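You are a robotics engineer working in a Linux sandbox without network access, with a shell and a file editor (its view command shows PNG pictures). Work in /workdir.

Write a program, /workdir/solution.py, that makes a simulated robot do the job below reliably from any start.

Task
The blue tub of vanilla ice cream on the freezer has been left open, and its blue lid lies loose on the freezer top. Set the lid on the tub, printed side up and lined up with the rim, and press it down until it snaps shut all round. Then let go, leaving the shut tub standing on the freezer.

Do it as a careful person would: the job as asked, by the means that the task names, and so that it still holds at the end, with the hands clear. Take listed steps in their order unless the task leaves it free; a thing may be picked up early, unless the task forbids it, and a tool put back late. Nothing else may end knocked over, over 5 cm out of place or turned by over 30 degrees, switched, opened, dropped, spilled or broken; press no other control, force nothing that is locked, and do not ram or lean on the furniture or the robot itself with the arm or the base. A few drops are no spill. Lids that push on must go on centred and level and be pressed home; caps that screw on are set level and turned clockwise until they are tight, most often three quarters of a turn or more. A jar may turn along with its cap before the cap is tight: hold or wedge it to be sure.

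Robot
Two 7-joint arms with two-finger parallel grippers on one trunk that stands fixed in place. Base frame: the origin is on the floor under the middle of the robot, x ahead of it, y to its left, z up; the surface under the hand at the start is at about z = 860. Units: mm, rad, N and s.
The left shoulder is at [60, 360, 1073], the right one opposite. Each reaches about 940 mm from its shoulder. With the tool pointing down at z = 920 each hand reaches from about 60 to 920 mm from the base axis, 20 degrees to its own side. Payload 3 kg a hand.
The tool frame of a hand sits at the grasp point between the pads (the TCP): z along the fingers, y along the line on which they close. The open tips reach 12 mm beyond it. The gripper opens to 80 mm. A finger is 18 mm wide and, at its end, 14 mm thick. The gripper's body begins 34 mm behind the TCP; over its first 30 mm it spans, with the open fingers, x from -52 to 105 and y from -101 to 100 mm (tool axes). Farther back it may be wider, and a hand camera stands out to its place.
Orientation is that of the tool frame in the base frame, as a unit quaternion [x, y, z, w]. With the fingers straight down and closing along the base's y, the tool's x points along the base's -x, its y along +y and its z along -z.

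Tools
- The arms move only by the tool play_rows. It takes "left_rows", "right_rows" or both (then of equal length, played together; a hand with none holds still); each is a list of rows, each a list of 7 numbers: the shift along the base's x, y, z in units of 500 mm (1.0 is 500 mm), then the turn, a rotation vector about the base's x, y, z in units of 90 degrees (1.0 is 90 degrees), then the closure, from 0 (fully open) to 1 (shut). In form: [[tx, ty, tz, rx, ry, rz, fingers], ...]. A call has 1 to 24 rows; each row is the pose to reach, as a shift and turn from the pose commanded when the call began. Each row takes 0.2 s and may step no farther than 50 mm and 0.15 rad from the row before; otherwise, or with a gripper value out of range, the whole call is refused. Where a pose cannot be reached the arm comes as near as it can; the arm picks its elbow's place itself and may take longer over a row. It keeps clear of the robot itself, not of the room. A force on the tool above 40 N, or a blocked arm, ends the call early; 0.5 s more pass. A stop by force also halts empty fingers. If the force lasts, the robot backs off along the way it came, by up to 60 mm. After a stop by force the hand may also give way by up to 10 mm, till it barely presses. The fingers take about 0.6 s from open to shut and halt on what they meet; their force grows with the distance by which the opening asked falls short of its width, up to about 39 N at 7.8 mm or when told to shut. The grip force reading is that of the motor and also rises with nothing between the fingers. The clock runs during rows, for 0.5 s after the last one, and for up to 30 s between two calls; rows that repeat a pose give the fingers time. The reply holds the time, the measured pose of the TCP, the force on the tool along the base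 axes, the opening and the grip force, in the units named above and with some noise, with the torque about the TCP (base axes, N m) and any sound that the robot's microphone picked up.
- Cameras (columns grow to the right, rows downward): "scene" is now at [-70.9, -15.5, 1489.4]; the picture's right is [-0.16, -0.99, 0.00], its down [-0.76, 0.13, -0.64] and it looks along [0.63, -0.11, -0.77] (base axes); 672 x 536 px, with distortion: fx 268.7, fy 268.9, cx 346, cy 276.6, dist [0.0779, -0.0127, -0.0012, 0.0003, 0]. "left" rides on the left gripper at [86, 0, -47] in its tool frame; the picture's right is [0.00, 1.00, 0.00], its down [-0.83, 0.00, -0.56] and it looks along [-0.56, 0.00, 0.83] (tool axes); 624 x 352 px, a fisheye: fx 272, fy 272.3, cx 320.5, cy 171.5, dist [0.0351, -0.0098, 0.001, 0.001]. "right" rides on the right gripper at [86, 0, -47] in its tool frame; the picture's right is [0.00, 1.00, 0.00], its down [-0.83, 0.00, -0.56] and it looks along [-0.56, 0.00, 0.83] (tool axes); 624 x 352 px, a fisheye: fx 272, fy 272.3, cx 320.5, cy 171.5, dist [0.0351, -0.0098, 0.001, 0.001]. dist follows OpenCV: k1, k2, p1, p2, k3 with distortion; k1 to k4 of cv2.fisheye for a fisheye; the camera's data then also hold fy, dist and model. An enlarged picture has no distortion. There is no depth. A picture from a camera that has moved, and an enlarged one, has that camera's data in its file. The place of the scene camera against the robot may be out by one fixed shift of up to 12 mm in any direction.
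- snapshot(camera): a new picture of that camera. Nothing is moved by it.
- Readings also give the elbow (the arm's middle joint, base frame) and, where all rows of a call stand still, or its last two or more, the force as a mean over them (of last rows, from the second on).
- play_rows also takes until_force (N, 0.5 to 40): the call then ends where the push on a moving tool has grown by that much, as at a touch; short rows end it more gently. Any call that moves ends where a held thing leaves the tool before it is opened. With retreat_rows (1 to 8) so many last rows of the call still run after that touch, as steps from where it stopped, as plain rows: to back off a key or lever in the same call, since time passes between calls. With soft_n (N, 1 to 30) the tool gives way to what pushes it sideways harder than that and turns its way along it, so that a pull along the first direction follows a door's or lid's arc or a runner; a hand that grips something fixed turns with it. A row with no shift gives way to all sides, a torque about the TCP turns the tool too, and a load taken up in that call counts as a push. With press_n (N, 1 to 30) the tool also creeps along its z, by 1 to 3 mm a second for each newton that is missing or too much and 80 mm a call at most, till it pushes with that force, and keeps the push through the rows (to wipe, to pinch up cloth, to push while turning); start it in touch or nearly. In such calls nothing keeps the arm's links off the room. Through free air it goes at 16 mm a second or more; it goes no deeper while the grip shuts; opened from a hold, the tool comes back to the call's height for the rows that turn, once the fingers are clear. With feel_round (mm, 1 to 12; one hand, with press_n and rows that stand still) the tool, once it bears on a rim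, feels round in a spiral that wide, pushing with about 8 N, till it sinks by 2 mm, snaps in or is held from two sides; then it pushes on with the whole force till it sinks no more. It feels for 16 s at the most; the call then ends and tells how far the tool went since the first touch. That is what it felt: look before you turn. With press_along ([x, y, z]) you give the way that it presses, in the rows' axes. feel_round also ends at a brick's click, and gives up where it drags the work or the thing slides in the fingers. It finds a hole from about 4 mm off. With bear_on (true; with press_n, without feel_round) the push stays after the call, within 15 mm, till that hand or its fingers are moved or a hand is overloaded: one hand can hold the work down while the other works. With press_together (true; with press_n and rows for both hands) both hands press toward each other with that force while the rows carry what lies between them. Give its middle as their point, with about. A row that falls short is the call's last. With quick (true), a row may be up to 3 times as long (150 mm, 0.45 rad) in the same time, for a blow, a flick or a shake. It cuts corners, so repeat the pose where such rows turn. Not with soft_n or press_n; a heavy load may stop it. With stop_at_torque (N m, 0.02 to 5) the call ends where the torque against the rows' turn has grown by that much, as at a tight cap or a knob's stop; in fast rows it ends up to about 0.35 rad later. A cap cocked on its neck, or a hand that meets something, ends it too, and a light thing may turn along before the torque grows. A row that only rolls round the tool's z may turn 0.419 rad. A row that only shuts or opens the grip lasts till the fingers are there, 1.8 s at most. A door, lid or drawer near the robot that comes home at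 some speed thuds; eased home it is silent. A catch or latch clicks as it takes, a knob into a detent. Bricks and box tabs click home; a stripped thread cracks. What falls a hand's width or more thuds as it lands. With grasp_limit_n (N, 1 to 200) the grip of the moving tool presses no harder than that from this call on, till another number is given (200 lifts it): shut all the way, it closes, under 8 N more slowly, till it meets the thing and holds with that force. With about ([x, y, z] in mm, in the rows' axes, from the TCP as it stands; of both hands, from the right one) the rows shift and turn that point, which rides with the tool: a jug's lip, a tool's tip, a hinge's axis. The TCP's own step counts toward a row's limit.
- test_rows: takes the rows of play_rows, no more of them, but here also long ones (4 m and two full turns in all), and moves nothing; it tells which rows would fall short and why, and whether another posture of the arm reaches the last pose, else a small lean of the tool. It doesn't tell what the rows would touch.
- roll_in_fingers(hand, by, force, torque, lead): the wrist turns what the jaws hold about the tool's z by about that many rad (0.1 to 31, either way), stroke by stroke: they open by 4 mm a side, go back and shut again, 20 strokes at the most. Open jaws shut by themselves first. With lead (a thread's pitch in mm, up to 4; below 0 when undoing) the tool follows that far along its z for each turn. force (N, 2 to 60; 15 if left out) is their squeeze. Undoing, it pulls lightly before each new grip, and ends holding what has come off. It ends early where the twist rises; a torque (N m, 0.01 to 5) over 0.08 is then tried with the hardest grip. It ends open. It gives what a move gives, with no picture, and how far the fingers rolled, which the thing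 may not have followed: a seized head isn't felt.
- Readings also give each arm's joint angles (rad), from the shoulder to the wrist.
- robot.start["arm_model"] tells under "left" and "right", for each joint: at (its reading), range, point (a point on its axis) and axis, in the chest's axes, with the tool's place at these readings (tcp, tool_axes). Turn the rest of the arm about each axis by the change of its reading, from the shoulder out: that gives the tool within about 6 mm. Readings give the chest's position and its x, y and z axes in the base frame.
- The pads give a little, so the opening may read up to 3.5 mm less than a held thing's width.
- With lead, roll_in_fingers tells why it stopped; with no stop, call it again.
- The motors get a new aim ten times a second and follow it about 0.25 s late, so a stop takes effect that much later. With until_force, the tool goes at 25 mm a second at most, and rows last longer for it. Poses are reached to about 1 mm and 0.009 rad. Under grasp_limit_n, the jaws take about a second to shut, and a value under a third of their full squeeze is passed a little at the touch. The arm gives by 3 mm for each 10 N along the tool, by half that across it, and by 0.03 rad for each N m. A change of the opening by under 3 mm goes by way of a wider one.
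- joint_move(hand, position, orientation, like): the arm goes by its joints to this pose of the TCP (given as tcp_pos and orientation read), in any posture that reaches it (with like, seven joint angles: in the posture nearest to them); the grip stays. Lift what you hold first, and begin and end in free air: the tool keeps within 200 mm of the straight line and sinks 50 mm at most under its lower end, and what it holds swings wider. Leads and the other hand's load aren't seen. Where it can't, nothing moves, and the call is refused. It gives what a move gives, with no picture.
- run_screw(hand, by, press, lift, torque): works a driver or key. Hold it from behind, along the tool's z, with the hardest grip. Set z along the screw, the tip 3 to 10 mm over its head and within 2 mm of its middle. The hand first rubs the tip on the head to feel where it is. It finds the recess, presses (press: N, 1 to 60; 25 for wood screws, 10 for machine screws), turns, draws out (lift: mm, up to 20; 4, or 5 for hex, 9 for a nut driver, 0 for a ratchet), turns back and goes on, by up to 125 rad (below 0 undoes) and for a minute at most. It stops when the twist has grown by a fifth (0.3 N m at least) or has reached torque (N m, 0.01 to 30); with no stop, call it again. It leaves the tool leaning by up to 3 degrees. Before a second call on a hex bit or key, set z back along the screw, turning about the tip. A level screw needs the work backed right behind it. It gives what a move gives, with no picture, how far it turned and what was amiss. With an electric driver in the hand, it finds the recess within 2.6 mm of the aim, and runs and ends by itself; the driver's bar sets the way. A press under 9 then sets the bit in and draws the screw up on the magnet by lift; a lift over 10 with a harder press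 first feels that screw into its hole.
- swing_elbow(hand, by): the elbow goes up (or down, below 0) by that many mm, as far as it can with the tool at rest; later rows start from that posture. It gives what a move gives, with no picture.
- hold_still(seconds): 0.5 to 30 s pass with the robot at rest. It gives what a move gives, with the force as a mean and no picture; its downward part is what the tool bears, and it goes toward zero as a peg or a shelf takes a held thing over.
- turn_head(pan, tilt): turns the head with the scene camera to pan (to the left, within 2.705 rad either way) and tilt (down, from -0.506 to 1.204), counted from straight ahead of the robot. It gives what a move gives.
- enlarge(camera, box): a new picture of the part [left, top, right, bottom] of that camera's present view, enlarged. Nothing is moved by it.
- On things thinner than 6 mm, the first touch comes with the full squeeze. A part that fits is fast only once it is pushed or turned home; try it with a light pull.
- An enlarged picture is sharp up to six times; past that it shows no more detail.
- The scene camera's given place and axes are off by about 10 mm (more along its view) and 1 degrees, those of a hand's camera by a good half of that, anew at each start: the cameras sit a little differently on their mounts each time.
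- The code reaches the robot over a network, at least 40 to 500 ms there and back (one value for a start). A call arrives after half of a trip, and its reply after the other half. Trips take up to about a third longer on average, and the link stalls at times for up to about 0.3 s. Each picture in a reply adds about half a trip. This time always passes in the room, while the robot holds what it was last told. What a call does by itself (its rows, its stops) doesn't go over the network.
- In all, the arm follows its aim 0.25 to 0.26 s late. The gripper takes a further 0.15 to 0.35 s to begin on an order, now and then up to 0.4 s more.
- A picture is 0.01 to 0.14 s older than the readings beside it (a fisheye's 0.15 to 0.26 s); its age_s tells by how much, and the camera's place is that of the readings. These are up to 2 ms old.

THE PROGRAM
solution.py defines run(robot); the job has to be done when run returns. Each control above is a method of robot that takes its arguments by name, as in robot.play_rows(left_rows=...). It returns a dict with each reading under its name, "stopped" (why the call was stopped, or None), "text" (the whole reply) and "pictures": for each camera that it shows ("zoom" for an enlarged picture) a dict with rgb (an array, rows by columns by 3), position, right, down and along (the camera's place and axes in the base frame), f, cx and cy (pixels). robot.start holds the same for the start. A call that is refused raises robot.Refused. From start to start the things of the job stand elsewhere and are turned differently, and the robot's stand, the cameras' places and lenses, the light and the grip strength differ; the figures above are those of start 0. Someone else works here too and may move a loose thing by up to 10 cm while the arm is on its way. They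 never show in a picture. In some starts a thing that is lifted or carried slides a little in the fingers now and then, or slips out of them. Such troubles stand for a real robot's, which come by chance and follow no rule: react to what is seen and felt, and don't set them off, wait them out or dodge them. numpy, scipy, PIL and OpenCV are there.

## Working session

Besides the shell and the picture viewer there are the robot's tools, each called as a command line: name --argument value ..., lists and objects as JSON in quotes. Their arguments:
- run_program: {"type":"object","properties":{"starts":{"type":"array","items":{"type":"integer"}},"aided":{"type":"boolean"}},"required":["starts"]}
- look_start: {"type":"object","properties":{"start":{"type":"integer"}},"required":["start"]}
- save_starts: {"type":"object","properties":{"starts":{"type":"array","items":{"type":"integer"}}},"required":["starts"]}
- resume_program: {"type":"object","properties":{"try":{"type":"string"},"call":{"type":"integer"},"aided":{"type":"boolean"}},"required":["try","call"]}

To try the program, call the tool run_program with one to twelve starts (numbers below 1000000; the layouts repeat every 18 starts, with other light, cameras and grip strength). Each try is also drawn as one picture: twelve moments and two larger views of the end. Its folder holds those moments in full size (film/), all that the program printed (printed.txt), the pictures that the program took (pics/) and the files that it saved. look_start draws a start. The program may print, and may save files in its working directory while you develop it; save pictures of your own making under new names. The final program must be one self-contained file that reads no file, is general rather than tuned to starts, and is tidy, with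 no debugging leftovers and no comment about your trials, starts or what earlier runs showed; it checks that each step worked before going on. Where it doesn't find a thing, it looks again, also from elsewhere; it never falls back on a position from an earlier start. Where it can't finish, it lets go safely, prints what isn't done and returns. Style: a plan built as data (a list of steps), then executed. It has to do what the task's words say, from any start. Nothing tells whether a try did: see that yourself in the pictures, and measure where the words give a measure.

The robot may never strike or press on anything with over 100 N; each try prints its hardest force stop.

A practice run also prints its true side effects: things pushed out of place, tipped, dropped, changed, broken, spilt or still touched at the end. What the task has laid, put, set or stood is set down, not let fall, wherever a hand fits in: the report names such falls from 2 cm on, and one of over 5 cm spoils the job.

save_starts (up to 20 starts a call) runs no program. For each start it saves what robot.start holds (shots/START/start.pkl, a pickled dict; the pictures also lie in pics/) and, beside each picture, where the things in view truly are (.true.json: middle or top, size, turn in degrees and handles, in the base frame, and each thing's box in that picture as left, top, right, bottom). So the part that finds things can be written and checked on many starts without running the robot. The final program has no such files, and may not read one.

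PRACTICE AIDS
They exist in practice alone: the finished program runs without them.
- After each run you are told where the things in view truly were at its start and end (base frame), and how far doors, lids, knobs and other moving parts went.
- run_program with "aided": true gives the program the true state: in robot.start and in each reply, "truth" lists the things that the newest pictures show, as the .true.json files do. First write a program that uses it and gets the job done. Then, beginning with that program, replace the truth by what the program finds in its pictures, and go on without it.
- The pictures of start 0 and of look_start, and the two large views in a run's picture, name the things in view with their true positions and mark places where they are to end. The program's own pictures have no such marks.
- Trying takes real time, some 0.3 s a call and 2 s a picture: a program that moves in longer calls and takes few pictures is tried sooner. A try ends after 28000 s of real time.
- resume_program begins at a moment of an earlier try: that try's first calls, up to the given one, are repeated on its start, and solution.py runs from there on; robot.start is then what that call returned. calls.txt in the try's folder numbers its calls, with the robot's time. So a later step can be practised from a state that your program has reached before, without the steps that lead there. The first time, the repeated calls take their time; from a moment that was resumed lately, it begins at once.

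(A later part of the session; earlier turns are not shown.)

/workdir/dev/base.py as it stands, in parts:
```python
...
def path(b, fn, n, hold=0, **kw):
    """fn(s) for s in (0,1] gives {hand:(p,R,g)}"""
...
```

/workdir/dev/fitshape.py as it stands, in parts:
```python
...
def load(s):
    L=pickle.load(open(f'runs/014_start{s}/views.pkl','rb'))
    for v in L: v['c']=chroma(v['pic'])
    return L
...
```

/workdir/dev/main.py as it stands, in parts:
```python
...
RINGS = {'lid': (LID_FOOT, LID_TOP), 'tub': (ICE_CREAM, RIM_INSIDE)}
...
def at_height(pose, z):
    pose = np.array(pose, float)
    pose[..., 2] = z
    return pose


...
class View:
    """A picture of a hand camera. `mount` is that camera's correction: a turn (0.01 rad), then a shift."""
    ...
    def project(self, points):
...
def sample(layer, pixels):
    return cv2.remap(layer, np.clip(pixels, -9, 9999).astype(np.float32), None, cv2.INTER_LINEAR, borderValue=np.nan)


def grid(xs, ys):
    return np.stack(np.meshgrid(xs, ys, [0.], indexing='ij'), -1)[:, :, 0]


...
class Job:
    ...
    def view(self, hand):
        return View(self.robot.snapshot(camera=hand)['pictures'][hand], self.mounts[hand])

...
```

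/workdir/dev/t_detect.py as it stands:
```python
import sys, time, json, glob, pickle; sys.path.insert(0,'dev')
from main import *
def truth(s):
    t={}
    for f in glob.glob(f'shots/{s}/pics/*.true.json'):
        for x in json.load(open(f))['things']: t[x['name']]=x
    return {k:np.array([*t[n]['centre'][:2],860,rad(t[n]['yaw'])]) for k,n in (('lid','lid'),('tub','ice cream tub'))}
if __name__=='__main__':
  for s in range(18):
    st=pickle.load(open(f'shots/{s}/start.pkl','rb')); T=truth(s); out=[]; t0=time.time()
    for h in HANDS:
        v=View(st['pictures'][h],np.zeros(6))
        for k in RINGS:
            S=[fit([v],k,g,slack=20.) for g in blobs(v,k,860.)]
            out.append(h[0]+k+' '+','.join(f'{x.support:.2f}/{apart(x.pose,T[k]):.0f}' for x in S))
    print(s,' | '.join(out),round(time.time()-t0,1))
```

```bash
cd /workdir && cat -n dev/main.py | sed -n 420,900p
```

```text
   420	        choice, margin = np.argmax(np.minimum(margins, 40) + np.array([0, 3, 0, 3])[:, None, None], 0), margins.max(0)
   421	        found = [(Push(options[choice[i, k]][0], options[choice[i, k]][1][i, :k + 1], outward[i, [0, k]], lids[i, k]), margin[i, k])
   422	                 for i, k in zip(*np.nonzero(margin > 3)) if k > 0]
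   423	        return found
   424	
   425	    def next_push(self, lid, grips, ample=25., beam=20):
   426	        """The first push of the best short series that leaves the lid ready for one of the grips, or None."""
   427	        series, best = [(lid, None, 0.)], (-np.inf, None)
   428	        for _ in range(3):
   429	            longer = [(push.lid, first or push, cost + 6 + .3 * len(push.path) + .4 * max(0, 15 - margin))
   430	                      for pose, first, cost in series for push, margin in self.pushes(pose)]
   431	            if not longer:
   432	                break
   433	            ready = self.readiness(np.array([pose for pose, _, _ in longer]), grips)
   434	            scores = np.minimum(ready, ample) - [cost for _, _, cost in longer]
   435	            top = np.argmax(np.where(ready > 4, scores, -np.inf))
   436	            if ready[top] > 4 and scores[top] > best[0]:
   437	                best = scores[top], longer[top][1]
   438	            if best[0] > ample - 6 - min(cost for _, _, cost in longer):
   439	                break
   440	            series = []
   441	            for i in np.argsort(-scores):
   442	                if len(series) < beam and all(apart(longer[i][0], pose) > 40 for pose, _, _ in series):
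   443	                    series.append(longer[i])
   444	        return best[1]
   445	
   446	    def resting_place(self, grip):
   447	        """Where to lay the lid down from this grip, best so that a grip fit for the tub can take it again."""
   448	        spots = place(self.ledge, grid(np.arange(80, self.depth - 60, 15), local(self.ledge, self.home[:3])[1] + np.arange(-140, 141, 20)))
   449	        lids = np.array([[*spot, yaw] for spot in spots.reshape(-1, 3) for yaw in rad(np.arange(0, 180, 10))])
   450	        margin = np.minimum(self.at_ledge(grip, lids), self.room(lids).min(-1) + 10)
   451	        score = 10 * np.minimum(margin, 10) + np.clip(self.readiness(lids, self.grips() or GRIPS), -80, 25)
   452	        return grip.uncrossed(lids[np.argmax(score)])
   453	
   454	
   455	# ---------------------------------------------------------------- arms
   456	
   457	class Arms:
   458	    """Moves the hands through poses and keeps what was commanded, measured and heard."""
   459	
   460	    def __init__(self, robot):
   461	        self.robot, self.reply = robot, robot.start
   462	        self.pose = {hand: np.zeros(5) for hand in HANDS}
   463	        self.aim, self.closure, self.snapped = {}, dict.fromkeys(HANDS, SPREAD), False
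   464	        for hand in HANDS:
   465	            self.adopt(hand)
   466	
   467	    def measured(self, hand):
   468	        axes = Rotation.from_quat(self.reply[hand + '_orientation']).as_matrix().T
   469	        yaw = self.pose[hand][3] + wrap(np.arctan2(-axes[1, 0], axes[1, 1]) - self.pose[hand][3])
   470	        return np.r_[self.reply[hand + '_tcp_pos'] + TIP @ axes, yaw, np.arcsin(-axes[0, 2])]
   471	
   472	    def force(self, hand):
   473	        return np.array(self.reply.get(hand + '_mean force', self.reply[hand + '_contact_force']))
   474	
   475	    def adopt(self, hand):
   476	        """Counts the next move from the measured pose, which takes out what the hand is off by."""
   477	        self.pose[hand] = self.measured(hand)
   478	        self.aim[hand] = np.array(self.reply[hand + '_tcp_pos']), Rotation.from_quat(self.reply[hand + '_orientation'])
   479	
   480	    def rows(self, hand, poses):
   481	        position, orientation = self.aim[hand]
   482	        return [[*(p - position) / 500, *(r * orientation.inv()).as_rotvec() / (np.pi / 2), self.closure[hand]]
   483	                for p, r in map(tool_frame, poses)]
   484	
   485	    def play(self, path, until_force=None):
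   486	        """Plays a list of {hand: pose}. Returns whether the rows were ended by `until_force`."""
   487	        for first in range(0, len(path), 22):
   488	            part = path[first:first + 22]
   489	            call = {hand + '_rows': self.rows(hand, [poses[hand] for poses in part]) for hand in part[0]}
   490	            if until_force:
   491	                call['until_force'] = until_force
   492	            self.reply = self.robot.play_rows(**call)
   493	            self.snapped |= any('heard' in line and 'snap' in line for line in self.reply['text'].splitlines())
   494	            for hand, pose in part[-1].items():
   495	                self.pose[hand], self.aim[hand] = pose, tool_frame(pose)
   496	            astray = max(np.linalg.norm((self.measured(hand) - pose)[:3]) for hand, pose in part[-1].items()) > 12
   497	            if self.reply['stopped'] or astray:
   498	                for hand in part[0]:
   499	                    self.adopt(hand)
   500	                if until_force and 'as was asked' in (self.reply['stopped'] or ''):
   501	                    return True
   502	                raise Setback(self.reply['stopped'] or 'a hand did not reach its place')
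   503	        return False
   504	
   505	    def move(self, goals, step=45., hold=0, until_force=None):
   506	        ways = {hand: goal - self.pose[hand] for hand, goal in goals.items()}
   507	        count = int(max(np.ceil(max(np.linalg.norm(way[:3]) / step, np.abs(way[3:]).sum() / .11, 1)) for way in ways.values()))
   508	        return self.play([{hand: self.pose[hand] + way * min(k / count, 1) for hand, way in ways.items()}
   509	                          for k in range(1, count + hold + 1)], until_force)
   510	
   511	    def rest(self):
   512	        self.reply = self.robot.hold_still(seconds=.7)
   513	
   514	    def settle(self, goals):
   515	        for hand in goals:
   516	            self.adopt(hand)
   517	        self.move(goals, step=8.)
   518	
   519	    def rise(self, z):
   520	        low = {hand: at_height(pose, z) for hand, pose in self.pose.items() if pose[2] < z - 3}
   521	        if low:
   522	            self.move(low, step=30.)
   523	
   524	    def travel(self, goals, z):
   525	        """Goes to poses high up, by way of height z. A hand without a goal is parked."""
   526	        self.rise(z)
   527	        parked = {hand: pose for hand, pose in PARK.items()
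   528	                  if (hand not in goals or len(goals) > 1) and not np.allclose(self.pose[hand], pose)}
   529	        if parked:
   530	            self.move(parked)
   531	        if len(goals) > 1:
   532	            self.move({hand: np.r_[(goal[:3] + PARK[hand][:3]) / 2, goal[3:]] for hand, goal in goals.items()})
   533	        if goals:
   534	            self.move(goals)
   535	
   536	
   537	class Hold:
   538	    """The lid clamped between the hands. Its pose follows from where the fingertips are measured to be."""
   539	
   540	    def __init__(self, arms, grip, lid):
   541	        self.arms, self.grip, self.command = arms, grip, lid
   542	        self.gap, self.leans, self.tilt = OPEN_GAP, np.array([LEANS[0], LEANS[0]]), 0.
   543	        self.offset, self.rise_at_rest = np.zeros(4), 0.
   544	
   545	    def goals(self, command, leans):
   546	        poses = self.grip.clamp(command, self.gap, leans)
   547	        return {hand: at_height(pose, pose[2] + SIDE[hand] * self.tilt / 2) for hand, pose in poses.items()}
   548	
   549	    def span(self):
   550	        return (self.arms.measured('left') - self.arms.measured('right'))[:3]
   551	
   552	    def between(self):
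   553	        middle, span = sum(map(self.arms.measured, HANDS))[:3] / 2, self.span()
   554	        return np.r_[middle, self.command[3] + wrap(np.arctan2(span[1], span[0]) - self.grip.bearing - self.command[3])]
   555	
   556	    def squeeze(self):
   557	        return (self.arms.force('left') - self.arms.force('right')) @ self.span() / np.linalg.norm(self.span()) / 2
   558	
   559	    def lid(self):
   560	        between = self.between()
   561	        return np.r_[place(between, self.offset[:3]), between[3] + self.offset[3]]
   562	
   563	    def know(self, lid):
   564	        between = self.between()
   565	        self.offset = np.r_[local(between, lid[:3]), wrap(lid[3] - between[3], np.pi)]
   566	
   567	    def set_gap(self, gap):
   568	        self.gap = gap
   569	        self.arms.move(self.goals(self.command, self.leans), step=2., hold=2)
   570	
   571	    def close(self):
   572	        """Squeezes. Returns whether the lid is between the fingertips as expected."""
   573	        self.set_gap(0.)
   574	        while self.squeeze() < SQUEEZE - 1.5 and self.gap > -6:
   575	            self.set_gap(self.gap - min(2., (SQUEEZE - self.squeeze()) / 3))
   576	        self.know(self.command)
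   577	        self.rise_at_rest = self.span()[2]
   578	        slack = np.hypot(*self.span()[:2]) / 2 - np.linalg.norm(self.grip.middle) - TOUCH_GAP
   579	        return self.squeeze() > SQUEEZE / 2 and abs(slack) < 2
   580	
   581	    def shift(self, target, leans=None, step=25., until_force=None):
   582	        """One move of the lid toward the target that also levels it and restores the squeeze."""
   583	        start, first_leans = self.command, self.leans
   584	        way, self.leans = target - self.lid(), first_leans if leans is None else leans
   585	        self.tilt -= self.span()[2] - self.rise_at_rest
   586	        self.gap += np.clip((self.squeeze() - SQUEEZE) / 6, -1, 1)
   587	        count = int(max(1, np.linalg.norm(way[:3]) / step + abs(way[3]) / .08 + np.abs(self.leans - first_leans).max() / .06) + .99)
   588	        shares = np.minimum(np.arange(1, count + 3) / count, 1)
   589	        self.command = start + way
   590	        return self.arms.play([self.goals(start + s * way, first_leans + s * (self.leans - first_leans)) for s in shares], until_force)
   591	
   592	    def carry(self, target, leans=None, exact=False):
   593	        """Takes the lid to the target in stages. Returns whether it is still held."""
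   594	        start, first_leans = self.lid(), self.leans
   595	        stages = int(np.linalg.norm((target - start)[:3]) / 150 + abs((target - start)[3]) / .6) + 1
   596	        for share in np.arange(1, stages + 1) / stages:
   597	            self.shift(start + share * (target - start), None if leans is None else first_leans + share * (leans - first_leans))
   598	            if self.squeeze() < 1.5:
   599	                return False
   600	        for _ in range(4 if exact else 0):
   601	            if apart(self.lid(), target) > .35 or abs(self.span()[2] - self.rise_at_rest) > .8:
   602	                self.shift(target)
   603	        return True
   604	
   605	
   606	# ---------------------------------------------------------------- the job
   607	
   608	class Job:
   609	    """What is known so far, and the steps. Each step checks its outcome and raises a Setback if that is wrong."""
   610	
   611	    def __init__(self, robot):
   612	        self.robot, self.arms, self.planner = robot, Arms(robot), Planner(robot.start)
   613	        self.mounts = {hand: np.zeros(6) for hand in HANDS}
   614	        self.things, self.sightings, self.grip, self.hold = {}, [], None, None
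   615	
   616	    @property
   617	    def surface(self):
   618	        return self.planner.surface
   619	
   620	    def note(self, kind, pose):
   621	        self.things[kind] = pose
   622	        if kind == 'tub':
   623	            self.planner.tub = pose
   624	
   625	    def travel(self, goals):
   626	        self.arms.travel(goals, self.surface + TRAVEL_HEIGHT)
   627	
   628	    def view(self, hand):
   629	        return View(self.robot.snapshot(camera=hand)['pictures'][hand], self.mounts[hand])
   630	
   631	    def views(self, hands=HANDS):
   632	        """Fresh pictures. A picture is older than the pose that comes with it, so the arms first come to rest."""
   633	        self.arms.rest()
   634	        return [self.view(hand) for hand in hands]
   635	
   636	    def lookouts(self, target):
   637	        """Poses to look from: round the target if there is one, then all along the freezer top."""
   638	        def round_about(point, distance, turns):
   639	            first = 'left' if point[1] > 0 else 'right'
   640	            for hand, turn in product(sorted(HANDS, key=lambda hand: hand != first), turns):
   641	                pose = viewpoint(point, -SIDE[hand] * rad(turn), rad(10), distance)
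   642	                if self.planner.reach(hand, pose) > 0:
   643	                    yield hand, pose
   644	
   645	        if target is not None:
   646	            yield from round_about(target[:3] + 30 * UP, 280, (0, 75))
   647	        for y in (-150, 150, -400, 400):
   648	            yield from round_about(np.array([680., y, self.surface]), 380, (0,))
   649	
   650	    def look_for(self, kinds, slack=.01):
   651	        """Looks from one place after another till all the kinds have been seen."""
   652	        missing = list(kinds)
   653	        while missing:
   654	            kind = missing[0]
   655	            for hand, pose in self.lookouts(self.things.get(kind)):
   656	                self.travel({hand: pose})
   657	                view, = self.views([hand])
   658	                for other in list(missing):
   659	                    found = detect([view], other, self.surface, slack)
   660	                    if found is not None:
   661	                        self.note(other, found)
   662	                        missing.remove(other)
   663	                if kind not in missing:
   664	                    break
   665	            else:
   666	                raise Setback(f'the {kind} was not found')
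   667	
   668	    def touch(self, hand, pose, clear, below):
   669	        """Lowers the hand from `clear` over the pose to at most `below` under it. Returns the height of a touch."""
   670	        self.arms.move({hand: at_height(pose, pose[2] + clear)}, step=30.)
   671	        if self.arms.move({hand: at_height(pose, pose[2] - below)}, step=1., until_force=2.5):
   672	            return self.arms.measured(hand)[2]
   673	        return None
   674	
   675	    def poke_pose(self, point, hand):
   676	        """The pose of an upright hand with its pinched fingertips on the point."""
   677	        yaw = np.arctan2(*(point - self.planner.shoulder[hand])[1::-1])
   678	        return hand_pose(point + FINGER_WIDTH / 2 * heading(yaw), yaw)
   679	
   680	    def nearer_hand(self, point):
   681	        return max(HANDS, key=lambda hand: self.planner.reach(hand, self.poke_pose(point, hand)))
   682	
   683	    def carry(self, target, leans=None, exact=False):
   684	        if not self.hold.carry(target, leans, exact):
   685	            self.hold = None
   686	            raise Setback('the lid has left the fingers', 'make room')
   687	
   688	    def let_go(self):
   689	        """Lays a held lid down on the ledge and lifts the hands."""
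   690	        if self.hold:
   691	            spot, z = self.planner.resting_place(self.grip), self.surface + TRAVEL_HEIGHT - TIP_HEIGHT
   692	            if self.hold.lid()[2] > self.surface + 10:
   693	                self.carry(at_height(self.hold.lid(), z))
   694	                self.carry(at_height(spot, z), LEANS[[0, 0]])
   695	                self.carry(at_height(spot, self.surface + 8))
   696	                self.hold.shift(spot, step=2., until_force=4)
   697	            self.note('lid', at_height(self.hold.lid(), self.surface))
   698	            hold, self.hold = self.hold, None
   699	            hold.set_gap(OPEN_GAP)
   700	        self.arms.rise(self.surface + TRAVEL_HEIGHT)
   701	
   702	    # The steps.
   703	
   704	    def find_things(self):
   705	        self.things = {}
   706	        if self.arms.reply is self.robot.start:
   707	            for hand, kind in product(HANDS, RINGS):
   708	                found = detect([View(self.robot.start['pictures'][hand], self.mounts[hand])], kind, self.surface, 20., .5)
   709	                if found is not None:
   710	                    self.note(kind, found)
   711	        self.look_for([kind for kind in RINGS if kind not in self.things], 20.)
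   712	
   713	    def calibrate(self):
   714	        """Both cameras look at the things from several sides; their mounts are fitted so that all views agree."""
   715	        targets = {'tub': self.things['tub'][:3] + 70 * UP, 'lid': self.things['lid'][:3] + 30 * UP}
   716	        self.sightings = []
   717	        for hand, own, other in (('left', 'tub', 'lid'), ('right', 'lid', 'tub')):
   718	            for kind, turn, lean, distance, sideways in ((own, 0, 0, 225, -90), (own, -20, -10, 260, 0), (own, 0, 5, 225, 90),
   719	                                                         (other, 35, 20, 280, 0), (own, 90, 18, 230, 0)):
   720	                pose = viewpoint(targets[kind], -SIDE[hand] * rad(turn), rad(lean), distance, SIDE[hand] * sideways)
   721	                while self.planner.reach(hand, pose) < 0:
   722	                    pose[:2] += .02 * (self.planner.shoulder[hand] - pose[:3])[:2]
   723	                self.travel({hand: pose})
   724	                view, = self.views([hand])
   725	                found = {kind: detect([view], kind, self.surface, 20., .5) for kind in RINGS}
   726	                self.sightings += [(view, kind, pose) for kind, pose in found.items() if pose is not None]
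   727	        for hand in HANDS:
   728	            if len({view for view, _, _ in self.sightings if view.mount is self.mounts[hand]}) < 4:
   729	                raise Setback(f'the {hand} camera saw too little of the things')
   730	        self.fit_cameras(self.surface, 10.)
   731	
   732	    def fit_cameras(self, surface, slack):
   733	        things = adjust(self.sightings, self.things, self.mounts, surface, slack)
   734	        refits = [(view, kind, fit([view], kind, things[kind], (3,))) for view, kind, _ in self.sightings]
   735	        agreed = [(view, kind, s.pose) for view, kind, s in refits if s.support > .4 and apart(s.pose, things[kind]) < 2.5]
   736	        if len(agreed) < len(refits) - 1 or len({kind for _, kind, _ in agreed}) < 2:
   737	            for mount in self.mounts.values():
   738	                mount[:] = 0
   739	            raise Setback('the pictures do not agree on where the things are', 'find the things')
   740	        self.sightings, self.planner.surface = agreed, things['lid'][2]
   741	        for kind, pose in things.items():
   742	            self.note(kind, pose)
   743	
   744	    def survey(self):
   745	        """Finds the front and back of the ledge in the pictures, and its height by touch."""
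   746	        planner = self.planner
   747	        ledge = find_ledge({view for view, _, _ in self.sightings}, (self.things['lid'] + self.things['tub'])[:3] / 2)
   748	        if ledge is None or ledge[1] < 150:
   749	            raise Setback('the edges of the freezer top were not found')
   750	        planner.ledge, planner.depth, planner.home = *ledge, self.things['lid']
   751	        spots = place(planner.ledge, grid([40., 70.], local(planner.ledge, planner.home[:3])[1] + np.arange(-120, 121, 30))).reshape(-1, 3)
   752	        poses = [(self.nearer_hand(spot), self.poke_pose(spot, self.nearer_hand(spot))) for spot in spots]
   753	        hand, pose = max(poses, key=lambda p: min(planner.clearance(p[1]), planner.reach(*p), 90 * level(local(planner.home, p[1][:3]), LID_TOP) - 110))
   754	        self.arms.closure[hand] = PINCHED
   755	        self.travel({hand: at_height(pose, self.surface + TRAVEL_HEIGHT)})
   756	        z = self.touch(hand, pose, 6, 6)
   757	        self.arms.rise(self.surface + TRAVEL_HEIGHT)
   758	        if z is None or abs(z - self.surface) > 6:
   759	            raise Setback('the freezer top was not felt where it was seen')
   760	        planner.ledge[2] = z
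   761	        self.fit_cameras(z, .01)
   762	
   763	    def make_room(self):
   764	        """Nudges the lid till both hands can clamp it with a grip that also reaches the tub."""
   765	        self.let_go()
   766	        self.arms.closure = dict.fromkeys(HANDS, SPREAD)
   767	        for _ in range(7):
   768	            self.look_for(RINGS)
   769	            lid, grips = self.things['lid'], self.planner.grips()
   770	            if not grips:
   771	                raise Setback('the tub is out of reach of the two hands')
   772	            self.grip = max(grips, key=lambda grip: self.planner.at_ledge(grip, lid))
   773	            if self.planner.at_ledge(self.grip, lid) > 4:
   774	                return
   775	            push = self.planner.next_push(lid, grips)
   776	            if push is None:
   777	                raise Setback('there is no room to move the lid')
   778	            start, end = (pose + np.r_[away, 0, 0] * (OPEN_GAP - TOUCH_GAP) for pose, away in zip(push.path[[0, -1]], push.away))
   779	            self.travel({push.hand: at_height(start, self.surface + TRAVEL_HEIGHT)})
   780	            if not self.descend({push.hand: start}):
   781	                raise Setback('a hand met something beside the lid')
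   782	            self.arms.play([{push.hand: pose} for pose in push.path], until_force=10)
   783	            self.arms.move({push.hand: self.arms.pose[push.hand] + end - push.path[-1]})
   784	        raise Setback('the lid did not go where it was pushed')
   785	
   786	    def descend(self, goals):
   787	        """Lowers the hands beside the lid, feeling for what may be in the way. Returns whether they got there."""
   788	        near = {hand: at_height(pose, pose[2] + 12) for hand, pose in goals.items()}
   789	        if self.arms.move(near, step=10., until_force=6):
   790	            return False
   791	        self.arms.settle(near)
   792	        return not self.arms.move(goals, step=3., until_force=4)
   793	
   794	    def take_lid(self):
   795	        lid = self.grip.uncrossed(self.things['lid'])
   796	        self.travel(self.grip.clamp(at_height(lid, self.surface + TRAVEL_HEIGHT), OPEN_GAP))
   797	        seen = fit(self.views(), 'lid', lid, (8, 3, 3))
   798	        if seen.support < .6 or self.planner.at_ledge(self.grip, seen.pose) < 0:
   799	            raise Setback('the lid is no longer where it was')
   800	        self.arms.move(self.grip.clamp(at_height(seen.pose, self.surface + TRAVEL_HEIGHT - TIP_HEIGHT), OPEN_GAP))
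   801	        if not self.descend(self.grip.clamp(seen.pose, OPEN_GAP)):
   802	            raise Setback('a hand met something beside the lid')
   803	        self.arms.settle(self.grip.clamp(seen.pose, OPEN_GAP / 2))
   804	        self.hold = Hold(self.arms, self.grip, seen.pose)
   805	        if not self.hold.close():
   806	            raise Setback('the fingertips did not close on the lid')
   807	        self.carry(at_height(seen.pose, self.surface + TRAVEL_HEIGHT - TIP_HEIGHT))
   808	
   809	    def over_tub(self, height, exact=False):
   810	        margin, leans = self.planner.at_tub(self.grip)
   811	        if margin < 0:
   812	            raise Setback('the tub now stands out of reach of this grip', 'make room')
   813	        self.carry(self.grip.uncrossed(at_height(self.things['tub'], self.surface + height)), leans, exact)
   814	
   815	    def bring_lid(self):
   816	        """Hovers over the tub, following it till it is seen right under the lid."""
   817	        height = LOOK_HEIGHT - TIP_HEIGHT
   818	        self.carry(at_height(self.hold.lid(), self.surface + height - 25))
   819	        for _ in range(5):
   820	            self.over_tub(height)
   821	            views, before = self.views(), self.things['tub']
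   822	            seen = fit(views, 'tub', before, (8, 3, 3))
   823	            tub = seen.pose if seen.support > .5 else detect(views, 'tub', self.surface, needed=.4)
   824	            if tub is None:
   825	                raise Setback('the tub is not in sight of the hands', 'make room')
   826	            self.note('tub', tub)
   827	            if apart(tub, before) < 4:
   828	                return
   829	        raise Setback('the tub does not stay in its place')
   830	
   831	    def set_lid(self):
   832	        self.over_tub(RIM.z + 25)
   833	        seen = fit(self.views(), 'tub', self.things['tub'], (4, 3))
   834	        if seen.support < .2 or apart(seen.pose, self.things['tub']) > 3:
   835	            raise Setback('the tub is no longer under the lid')
   836	        self.over_tub(RIM.z + 8)
   837	        self.over_tub(RIM.z + 2.5, exact=True)
   838	        self.hold.shift(self.grip.uncrossed(at_height(self.things['tub'], self.surface + SEAT_HEIGHT + .8)), step=1.5)
   839	        hold, self.hold = self.hold, None
   840	        self.leans = hold.leans
   841	        self.note('lid', hold.lid())
   842	        hold.set_gap(OPEN_GAP)
   843	        self.arms.rise(self.surface + LOOK_HEIGHT + 30)
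   844	
   845	    def press_shut(self):
   846	        seen = fit(self.views(), 'lid', self.things['lid'], (8, 3, 3), 10.)
   847	        self.note('lid', seen.pose)
   848	        lid = at_height(seen.pose, self.surface + SHUT_HEIGHT)
   849	        hand = self.nearer_hand(lid[:3])
   850	        self.arms.closure[hand] = PINCHED
   851	        self.travel({hand: at_height(self.poke_pose(lid[:3], hand), self.surface + TRAVEL_HEIGHT)})
   852	        for x, y in ((0, 0), (58, 34), (0, 38), (-58, 34), (-58, -34), (0, -38), (58, -34)):
   853	            pose = self.poke_pose(place(lid, np.array([x, y, 0.])), hand)
   854	            z = self.touch(hand, pose, 10, 5)
   855	            print('touch', x, y, z and round(z - self.surface, 1), self.arms.snapped)
   856	            if z is None or z > lid[2] + 1.2:
   857	                raise Setback('not seated', 'end')
   858	            self.arms.move({hand: at_height(self.arms.pose[hand], z - 8)}, step=1.5, until_force=PRESS - 5)
   859	            self.arms.move({hand: at_height(pose, pose[2] + 10)})
   860	
   861	    def withdraw(self):
   862	        self.travel({})
   863	
   864	
   865	Step = namedtuple('Step', 'name action fallback')
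   866	PLAN = [
   867	    Step('find the things', Job.find_things, 'find the things'),
   868	    Step('calibrate the cameras', Job.calibrate, 'find the things'),
   869	    Step('survey the freezer top', Job.survey, 'find the things'),
   870	    Step('make room', Job.make_room, 'make room'),
   871	    Step('take the lid', Job.take_lid, 'make room'),
   872	    Step('bring the lid over the tub', Job.bring_lid, 'bring the lid over the tub'),
   873	    Step('set the lid on the rim', Job.set_lid, 'bring the lid over the tub'),
   874	    Step('press it shut', Job.press_shut, 'press it shut'),
   875	    Step('end', Job.withdraw, 'end'),
   876	]
   877	
   878	
   879	def run(robot):
   880	    job, names = Job(robot), [step.name for step in PLAN]
   881	    index = setbacks = 0
   882	    while index < len(PLAN) and setbacks < MAX_SETBACKS:
   883	        step = PLAN[index]
   884	        try:
   885	            step.action(job)
   886	            index += 1
   887	        except (Setback, robot.Refused) as trouble:
   888	            print(f'Could not {step.name}: {trouble}')
   889	            index = names.index(getattr(trouble, 'resume', None) or step.fallback)
   890	            setbacks += 1
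```

```bash
cd /workdir && cat dev/debug.py; echo ------; cat dev/t_plan.py; echo -----; cat dev/t_ledge.py; echo ----; ls; ls dev; ls -d */ tries/* 2>/dev/null | tail -40
```

```text
# ======== development logging ========
import pickle, time
_T = {}
def _fmt(p): return np.round(np.asarray(p) * [1, 1, 1, 57.296] - [0, 0, 860, 0], 1).tolist()
def _true(kind):
    t = _T.get('lid' if kind == 'lid' else 'ice cream tub')
    return None if t is None else np.array([*t['centre'][:2], t['foot_top_z'][0], rad(t['yaw'])])
def _err(kind, p):
    t = _true(kind)
    return '' if t is None else f" err {np.round(np.r_[(p - t)[:3], np.degrees(wrap(p[3] - t[3], np.pi))], 1).tolist()}"
class _Robot:
    def __init__(s, r): s.r, s.start, s.Refused, s.t, s.n = r, r.start, r.Refused, 0, 0
    def __getattr__(s, name):
        def call(**kw):
            rep = getattr(s.r, name)(**kw); s.n += 1
            for t in rep.get('truth') or []: _T[t['name']] = t
            s.t = rep.get('time', s.t)
            odd = [l for l in rep['text'].split('\n') if any(w in l for w in ('heard', 'leant', 'short', 'left the'))]
            if odd: print('      !', s.n, s.t, odd)
            return rep
        return call
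def _wrapm(cls, name, after):
    old = getattr(cls, name)
    def new(self, *a, **k):
        r = old(self, *a, **k); after(self, r, *a, **k); return r
    setattr(cls, name, new)
_wrapm(Job, 'note', lambda j, r, kind, p: print('   note', kind, _fmt(p), _err(kind, p)))
_wrapm(Job, 'fit_cameras', lambda j, r, *a: print('   mounts', {h: np.round(m, 1).tolist() for h, m in j.mounts.items()}, len(j.sightings)))
_wrapm(Job, 'touch', lambda j, r, *a: print('   touch', r and round(r - 860, 2)))
_wrapm(Planner, 'next_push', lambda p, r, *a: print('   push', r and (r.hand, round(np.degrees(r.path[0, 3])), len(r.path), _fmt(r.lid))))
_wrapm(Hold, 'close', lambda h, r: print('   close', r, 'grip', round(np.degrees(h.grip.normal)), 'gap', round(h.gap, 1), 'F', round(h.squeeze(), 1), 'slack', round(np.hypot(*h.span()[:2]) / 2 - np.linalg.norm(h.grip.middle), 2), 'offset', np.round(h.offset * [1, 1, 1, 57.3], 2).tolist(), 'dz', round(h.span()[2], 1)))
_wrapm(Hold, 'shift', lambda h, r, t, *a, **k: print('      shift', _fmt(t), 'off', np.round((h.lid() - t) * [1, 1, 1, 57.3], 2).tolist(), 'F', round(h.squeeze(), 1), 'dz', round(h.span()[2] - h.rise_at_rest, 1), 'Fz', [round(h.arms.force(x)[2], 1) for x in HANDS], r or ''))
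_ledge = find_ledge
def find_ledge(views, middle):
    r = _ledge(views, middle); print('   ledge', r and (_fmt(r[0]), round(r[1], 1))); return r
_view = Job.view
_V = []
def _v(j, hand):
    v = _view(j, hand)
    _V.append(dict(picture=v.picture, mount=v.mount.copy(), hand=hand, lid=_true('lid'), tub=_true('tub'), held=j.hold and j.hold.lid(), things=dict(j.things), surface=j.surface, call=j.robot.n))
    if j.hold and hand == 'right': print('   held', _fmt(j.hold.lid()), _err('lid', j.hold.lid()))
    return v
Job.view = _v
def _logged(step):
    def action(job):
        print(f'== {step.name} t={job.robot.t} call={job.robot.n} cpu={time.process_time():.0f}'); step.action(job)
    return step._replace(action=action)
PLAN = [_logged(s) for s in PLAN]
_run = run
def run(robot):
    try: _run(_Robot(robot))
    finally: pickle.dump(_V, open('views.pkl', 'wb'))
------
import sys, time, pickle; sys.path.insert(0,'dev')
from main import *
from t_detect import truth
def setup(s):
    st=pickle.load(open(f'shots/{s}/start.pkl','rb')); T=truth(s); P=Planner(st); lid=T['lid']
    P.tub=T['tub']; P.home=lid; P.ledge=np.array([lid[0]-205,0,860,0.]); P.depth=265
    return P,lid
def sim(P,lid):
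    out=[]; grips=P.grips()
    if not grips: return 'NO GRIP'
    for n in range(6):
        g=max(grips,key=lambda g:P.at_ledge(g,lid))
        if P.at_ledge(g,lid)>4: return ' '.join(out)+f' => grip {np.degrees(g.normal):.0f} margin {P.at_ledge(g,lid):.0f} tub {P.at_tub(g)[0]:.0f} {np.degrees(P.at_tub(g)[1]).round()}'
        p=P.next_push(lid,grips)
        if p is None: return ' '.join(out)+' STUCK'
        lid=p.lid; out.append(f'{p.hand[0]}{np.degrees(p.path[0,3]):.0f}->{np.round(lid[:2]-P.home[:2])},{np.degrees(lid[3]-P.home[3]):.0f}')
    return 'LOOP'
if __name__=='__main__':
  for s in range(18):
    P,lid=setup(s); t0=time.time()
    print(s,[round(np.degrees(g.normal)) for g in P.grips()],sim(P,lid),round(time.time()-t0,1))
  print(P.patterns[0].shape)
-----
import sys, pickle; sys.path.insert(0,'dev')
from main import *
ims=[]
for run in sys.argv[1:]:
    V=pickle.load(open(run+'/views.pkl','rb')); M={v['hand']:v['mount'] for v in V}
    views=[View(v['picture'],M[v['hand']]) for v in V[:10]]
    middle=(V[9]['things']['lid']+V[9]['things']['tub'])[:3]/2; middle[2]=860
    xs, ys = np.arange(-340., 340., 2.), np.arange(-240., 241., 2.)
    area = grid(xs, ys) + middle
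    slopes = [np.abs(np.gradient(sample(view.shade, view.project(area)), axis=0)) for view in views]
    slope = np.ma.median(np.ma.masked_invalid(slopes), axis=0).filled(0)
    ims.append(np.clip(slope*2500,0,255).astype(np.uint8))
    p=np.median(slope,1); print(run,[(int(x+middle[0]),round(float(q),3)) for x,q in zip(xs,p) if q>.015])
cv2.imwrite('/tmp/m.png',cv2.resize(np.hstack(ims),None,fx=1.6,fy=1.6))
----
dev
pics
runs
shots
solution.py
start0
base.py
cam.py
core.py
debug.py
feas.py
fit2.py
fitshape.py
main.py
mont.py
shape.pkl
t_cal.py
t_detect.py
t_ledge.py
t_plan.py
dev/
pics/
runs/
shots/
start0/
```

View /workdir/start0/pics/000_scene.png

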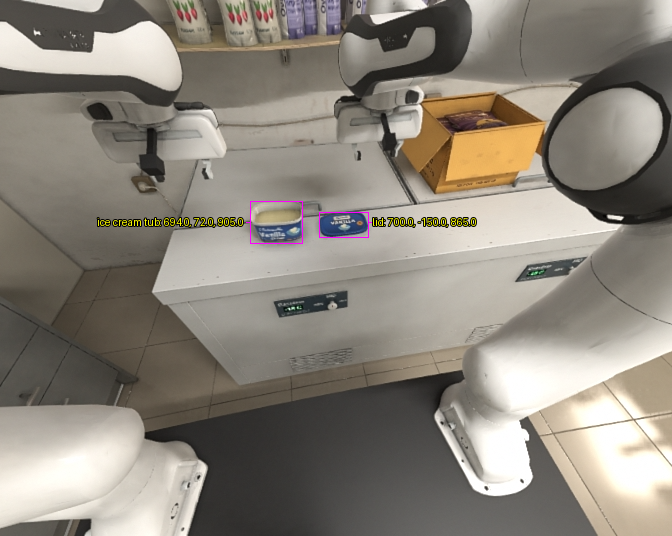

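```bash
cd /workdir && ls runs; ls runs/018_start1; cat runs/018_start1/printed.txt | head -200; cat dev/t_detect.py
```

```text
002_start0
003_start0
004_start0
005_start0
006_start16
007_start3
008_start3
009_start3
010_start3
011_start1
012_start3
013_start3
014_start0
014_start10
014_start13
014_start15
014_start2
014_start3
014_start4
014_start6
015_start3
016_start3
017_start3
018_start0
018_start1
018_start5
019_start3
calls.txt
film
film.png
pics
printed.txt
solution.py
views.pkl
== find the things t=0 call=0 cpu=1
   note lid [695.4, -150.3, -1.9, 89.8] 
   note tub [669.4, 22.5, -0.1, 11.1] 
   note lid [706.9, -150.3, -16.5, 90.5] 
   note tub [680.9, 23.6, -18.4, 11.8] 
== calibrate the cameras t=0 call=0 cpu=1
   note lid [699.8, -149.8, -0.8, 89.9]  err [-0.2, 0.2, -0.8, -0.1]
   note tub [674.0, 20.8, -0.8, 11.8]  err [0.0, -0.2, -0.8, -0.2]
   mounts {'left': [-1.0, -0.8, 0.6, -3.2, 5.7, 0.7], 'right': [0.3, 0.2, -1.0, 1.0, -0.2, -13.1]} 17
== survey the freezer top t=57.5 call=32 cpu=5
   ledge ([498.9, -64.5, -0.8, -0.5], np.float64(268.0))
   touch -0.2
   note lid [699.9, -149.9, -0.2, 89.9]  err [-0.1, 0.1, -0.2, -0.1]
   note tub [674.1, 20.8, -0.2, 11.8]  err [0.1, -0.2, -0.2, -0.2]
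   mounts {'left': [-1.0, -0.8, 0.6, -3.1, 6.3, 0.4], 'right': [0.2, 0.2, -1.0, 1.0, 0.3, -13.5]} 17
== make room t=69.1 call=36 cpu=6
   note lid [699.7, -150.1, -0.2, 89.8]  err [-0.3, -0.1, -0.2, -0.2]
   note tub [674.2, 20.5, -0.2, 11.7]  err [0.2, -0.5, -0.2, -0.3]
   push ('right', 180, 9, [580.8, -162.9, -0.2, 72.6])
   note tub [674.0, 20.5, -0.2, 11.7]  err [0.0, -0.5, -0.2, -0.3]
   note lid [587.9, -142.7, -0.2, 77.5]  err [-0.1, 0.3, -0.2, -0.5]
   push ('right', 167, 8, [681.0, -191.2, -0.2, 77.5])
   note lid [684.9, -178.3, -0.2, 74.2]  err [-0.1, -0.3, -0.2, 0.2]
   note tub [673.7, 20.1, -0.2, 11.2]  err [-0.3, -0.9, -0.2, -0.8]
   push ('right', 164, 7, [594.9, -177.0, -0.2, 74.2])
   note lid [598.5, -164.0, -0.2, 77.2]  err [-0.5, 0.0, -0.2, 0.2]
   note tub [674.2, 20.4, -0.2, 11.6]  err [0.2, -0.6, -0.2, -0.4]
   push ('right', -13, 6, [664.9, -199.0, -0.2, 77.2])
   note lid [666.6, -188.1, -0.2, 74.9]  err [-0.4, -0.1, -0.2, -0.1]
   note tub [673.5, 20.1, -0.2, 11.3]  err [-0.5, -0.9, -0.2, -0.7]
   push ('right', 165, 7, [579.7, -168.0, -0.2, 49.1])
   note lid [593.6, -151.5, -0.2, 55.6]  err [-0.4, -0.5, -0.2, -0.4]
   note tub [673.9, 20.3, -0.2, 11.5]  err [-0.1, -0.7, -0.2, -0.5]
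   push ('right', 11, 8, [697.1, -159.4, -0.2, 85.6])
   note lid [691.8, -144.5, -0.2, 87.1]  err [-0.2, -0.5, -0.2, 0.1]
   note tub [673.5, 20.2, -0.2, 11.2]  err [-0.5, -0.8, -0.2, -0.8]
   push ('right', -3, 9, [574.0, -134.1, -0.2, 52.8])
Could not make room: the lid did not go where it was pushed
== make room t=283.6 call=115 cpu=11
   note lid [588.4, -114.3, -0.2, 59.6]  err [0.4, -0.3, -0.2, 0.6]
   note tub [674.0, 20.6, -0.2, 11.6]  err [0.0, -0.4, -0.2, -0.4]
   push ('right', -30, 2, [574.1, -109.7, -0.2, 55.3])
   note lid [574.8, -107.0, -0.2, 55.4]  err [-0.2, 0.0, -0.2, 0.4]
   note tub [673.9, 20.5, -0.2, 11.4]  err [-0.1, -0.5, -0.2, -0.6]
== take the lid t=311.1 call=129 cpu=12
   close True grip 90 gap -1.8 F 7.7 slack 1.05 offset [0.7, 0.63, -5.66, 0.48] dz -1.4
      shift [575.3, -107.0, 134.8, 55.4] off [-0.87, -0.08, 0.62, -0.23] F 8.8 dz -1.8 Fz [np.float64(0.1), np.float64(0.6)] 
== bring the lid over the tub t=344.7 call=144 cpu=12
      shift [574.4, -107.1, 139.8, 55.1] off [0.39, 0.33, -0.39, 0.1] F 7.2 dz 1.0 Fz [np.float64(0.2), np.float64(-0.1)] 
      shift [607.8, -64.3, 147.9, 40.6] off [0.48, -0.84, -1.44, 0.23] F 6.1 dz 3.2 Fz [np.float64(-0.0), np.float64(-0.4)] 
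      shift [640.9, -21.9, 156.3, 26.0] off [1.25, 0.37, 0.42, 0.57] F 6.5 dz -0.8 Fz [np.float64(-0.3), np.float64(0.3)] 
      shift [673.9, 20.5, 164.8, 11.4] off [0.68, 0.94, 0.32, 0.04] F 6.1 dz 0.0 Fz [np.float64(0.1), np.float64(0.1)] 
   held [674.6, 21.5, 165.1, 11.5]  err [1.6, 0.5, 0.1, 0.5]
   note tub [676.3, 26.4, -0.2, 9.9]  err [0.3, 0.4, -0.2, -0.1]
      shift [676.3, 26.4, 164.8, 9.9] off [0.06, -0.61, 0.28, -0.16] F 6.5 dz -0.5 Fz [np.float64(0.0), np.float64(-0.0)] 
   held [676.4, 25.8, 165.1, 9.8]  err [1.4, 0.8, 0.1, 0.8]
   note tub [676.2, 26.4, -0.2, 10.0]  err [0.2, 0.4, -0.2, -0.0]
== set the lid on the rim t=359.6 call=155 cpu=12
      shift [676.2, 26.4, 113.8, 10.0] off [-1.16, 0.02, -0.07, 0.15] F 7.6 dz 0.6 Fz [np.float64(-0.1), np.float64(-0.0)] 
   held [675.0, 26.3, 113.7, 10.1]  err [1.0, 0.3, -0.3, 1.1]
      shift [676.2, 26.4, 96.8, 10.0] off [0.34, -0.0, -0.78, -0.13] F 7.2 dz -0.2 Fz [np.float64(-0.7), np.float64(-0.3)] 
      shift [676.2, 26.4, 91.3, 10.0] off [-0.16, 0.6, 0.02, 0.06] F 6.4 dz -0.2 Fz [np.float64(-0.2), np.float64(0.0)] 
      shift [676.2, 26.4, 91.3, 10.0] off [0.09, -0.15, 0.47, -0.07] F 7.9 dz 0.5 Fz [np.float64(-0.2), np.float64(-0.3)] 
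      shift [676.2, 26.4, 85.4, 10.0] off [0.38, 0.59, 0.06, 0.1] F 7.8 dz 0.3 Fz [np.float64(0.0), np.float64(-0.2)] 
   note lid [676.5, 27.0, 85.5, 10.1]  err [1.5, 1.0, 0.5, 1.1]
== press it shut t=376.7 call=165 cpu=12
   note lid [675.4, 26.6, 84.1, 9.1]  err [0.4, 0.6, -0.9, 0.1]
      ! 172 392.0 ['heard: snap']
   touch 93.99
touch 0 0 94.2 True
   touch 94.19
touch 58 34 94.4 True
   touch 94.09
touch 0 38 94.3 True
   touch 94.15
touch -58 34 94.4 True
   touch 94.06
touch -58 -34 94.3 True
   touch 94.21
touch 0 -38 94.4 True
   touch 93.99
touch 58 -34 94.2 True
== end t=443.6 call=198 cpu=13
import sys, time, json, glob, pickle; sys.path.insert(0,'dev')
from main import *
def truth(s):
    t={}
    for f in glob.glob(f'shots/{s}/pics/*.true.json'):
        for x in json.load(open(f))['things']: t[x['name']]=x
    return {k:np.array([*t[n]['centre'][:2],860,rad(t[n]['yaw'])]) for k,n in (('lid','lid'),('tub','ice cream tub'))}
if __name__=='__main__':
  for s in range(18):
    st=pickle.load(open(f'shots/{s}/start.pkl','rb')); T=truth(s); out=[]; t0=time.time()
    for h in HANDS:
        v=View(st['pictures'][h],np.zeros(6))
        for k in RINGS:
            S=[fit([v],k,g,slack=20.) for g in blobs(v,k,860.)]
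            out.append(h[0]+k+' '+','.join(f'{x.support:.2f}/{apart(x.pose,T[k]):.0f}' for x in S))
    print(s,' | '.join(out),round(time.time()-t0,1))
```

```bash
cd /workdir && cat > dev/t_ledge.py <<'EOF'
import sys, pickle; sys.path.insert(0,'dev')
from main import *
ims=[]
for run in sys.argv[1:]:
    V=pickle.load(open(run+'/views.pkl','rb')); M={v['hand']:v['mount'] for v in V}
    views=[View(v['picture'],M[v['hand']]) for v in V[:10]]
    T={k:at_height(V[9][k],860) for k in RINGS}
    middle=(T['lid']+T['tub'])[:3]/2; middle[2]=860
    xs, ys = np.arange(-340., 340., 2.), np.arange(-400., 401., 2.)
    area = grid(xs, ys) + middle
    slopes = [np.abs(np.gradient(sample(view.shade, view.project(area)), axis=0)) for view in views]
    slope = np.ma.median(np.ma.masked_invalid(slopes), axis=0).filled(0)
    ims.append(np.clip(slope*2500,0,255).astype(np.uint8))
    p=np.median(slope,1); print(run,[(int(x+middle[0]),round(float(q),3)) for x,q in zip(xs,p) if q>.015])
cv2.imwrite('/tmp/m.png',cv2.resize(np.hstack(ims),None,fx=1.2,fy=1.2))
EOF
python dev/t_ledge.py runs/018_start0 runs/018_start1 runs/018_start5 runs/017_start3
```

```text
runs/018_start0 [(357, 0.061), (359, 0.051), (375, 0.025), (377, 0.019), (379, 0.027), (381, 0.031), (383, 0.019), (495, 0.053), (497, 0.128), (499, 0.146), (501, 0.086), (765, 0.069), (767, 0.17), (769, 0.174), (771, 0.074), (773, 0.022), (775, 0.155), (777, 0.178), (779, 0.043), (785, 0.024), (787, 0.051), (789, 0.038), (791, 0.017)]
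runs/018_start1 [(365, 0.016), (367, 0.033), (369, 0.047), (371, 0.054), (373, 0.053), (375, 0.028), (391, 0.017), (393, 0.018), (493, 0.032), (495, 0.126), (497, 0.171), (499, 0.075), (765, 0.073), (767, 0.181), (769, 0.193), (771, 0.102), (773, 0.03), (775, 0.177), (777, 0.18), (779, 0.046), (785, 0.024), (787, 0.049), (789, 0.041), (791, 0.02)]
runs/018_start5 [(350, 0.018), (352, 0.039), (354, 0.057), (356, 0.09), (358, 0.125), (360, 0.129), (362, 0.059), (364, 0.016), (408, 0.015), (410, 0.019), (412, 0.016), (414, 0.016), (492, 0.047), (494, 0.131), (496, 0.122), (498, 0.067), (500, 0.017), (764, 0.067), (766, 0.176), (768, 0.193), (770, 0.11), (772, 0.031), (774, 0.18), (776, 0.197), (778, 0.067), (784, 0.022), (786, 0.051), (788, 0.044), (790, 0.02)]
runs/017_start3 [(362, 0.023), (364, 0.041), (366, 0.047), (368, 0.04), (370, 0.031), (372, 0.018), (384, 0.027), (386, 0.072), (388, 0.126), (390, 0.123), (392, 0.071), (394, 0.022), (416, 0.02), (418, 0.034), (420, 0.039), (422, 0.037), (424, 0.027), (426, 0.018), (494, 0.076), (496, 0.145), (498, 0.129), (500, 0.074), (502, 0.024), (764, 0.038), (766, 0.086), (768, 0.143), (770, 0.116), (772, 0.06), (774, 0.102), (776, 0.149), (778, 0.07), (780, 0.026), (784, 0.016), (786, 0.037), (788, 0.039), (790, 0.028)]
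```

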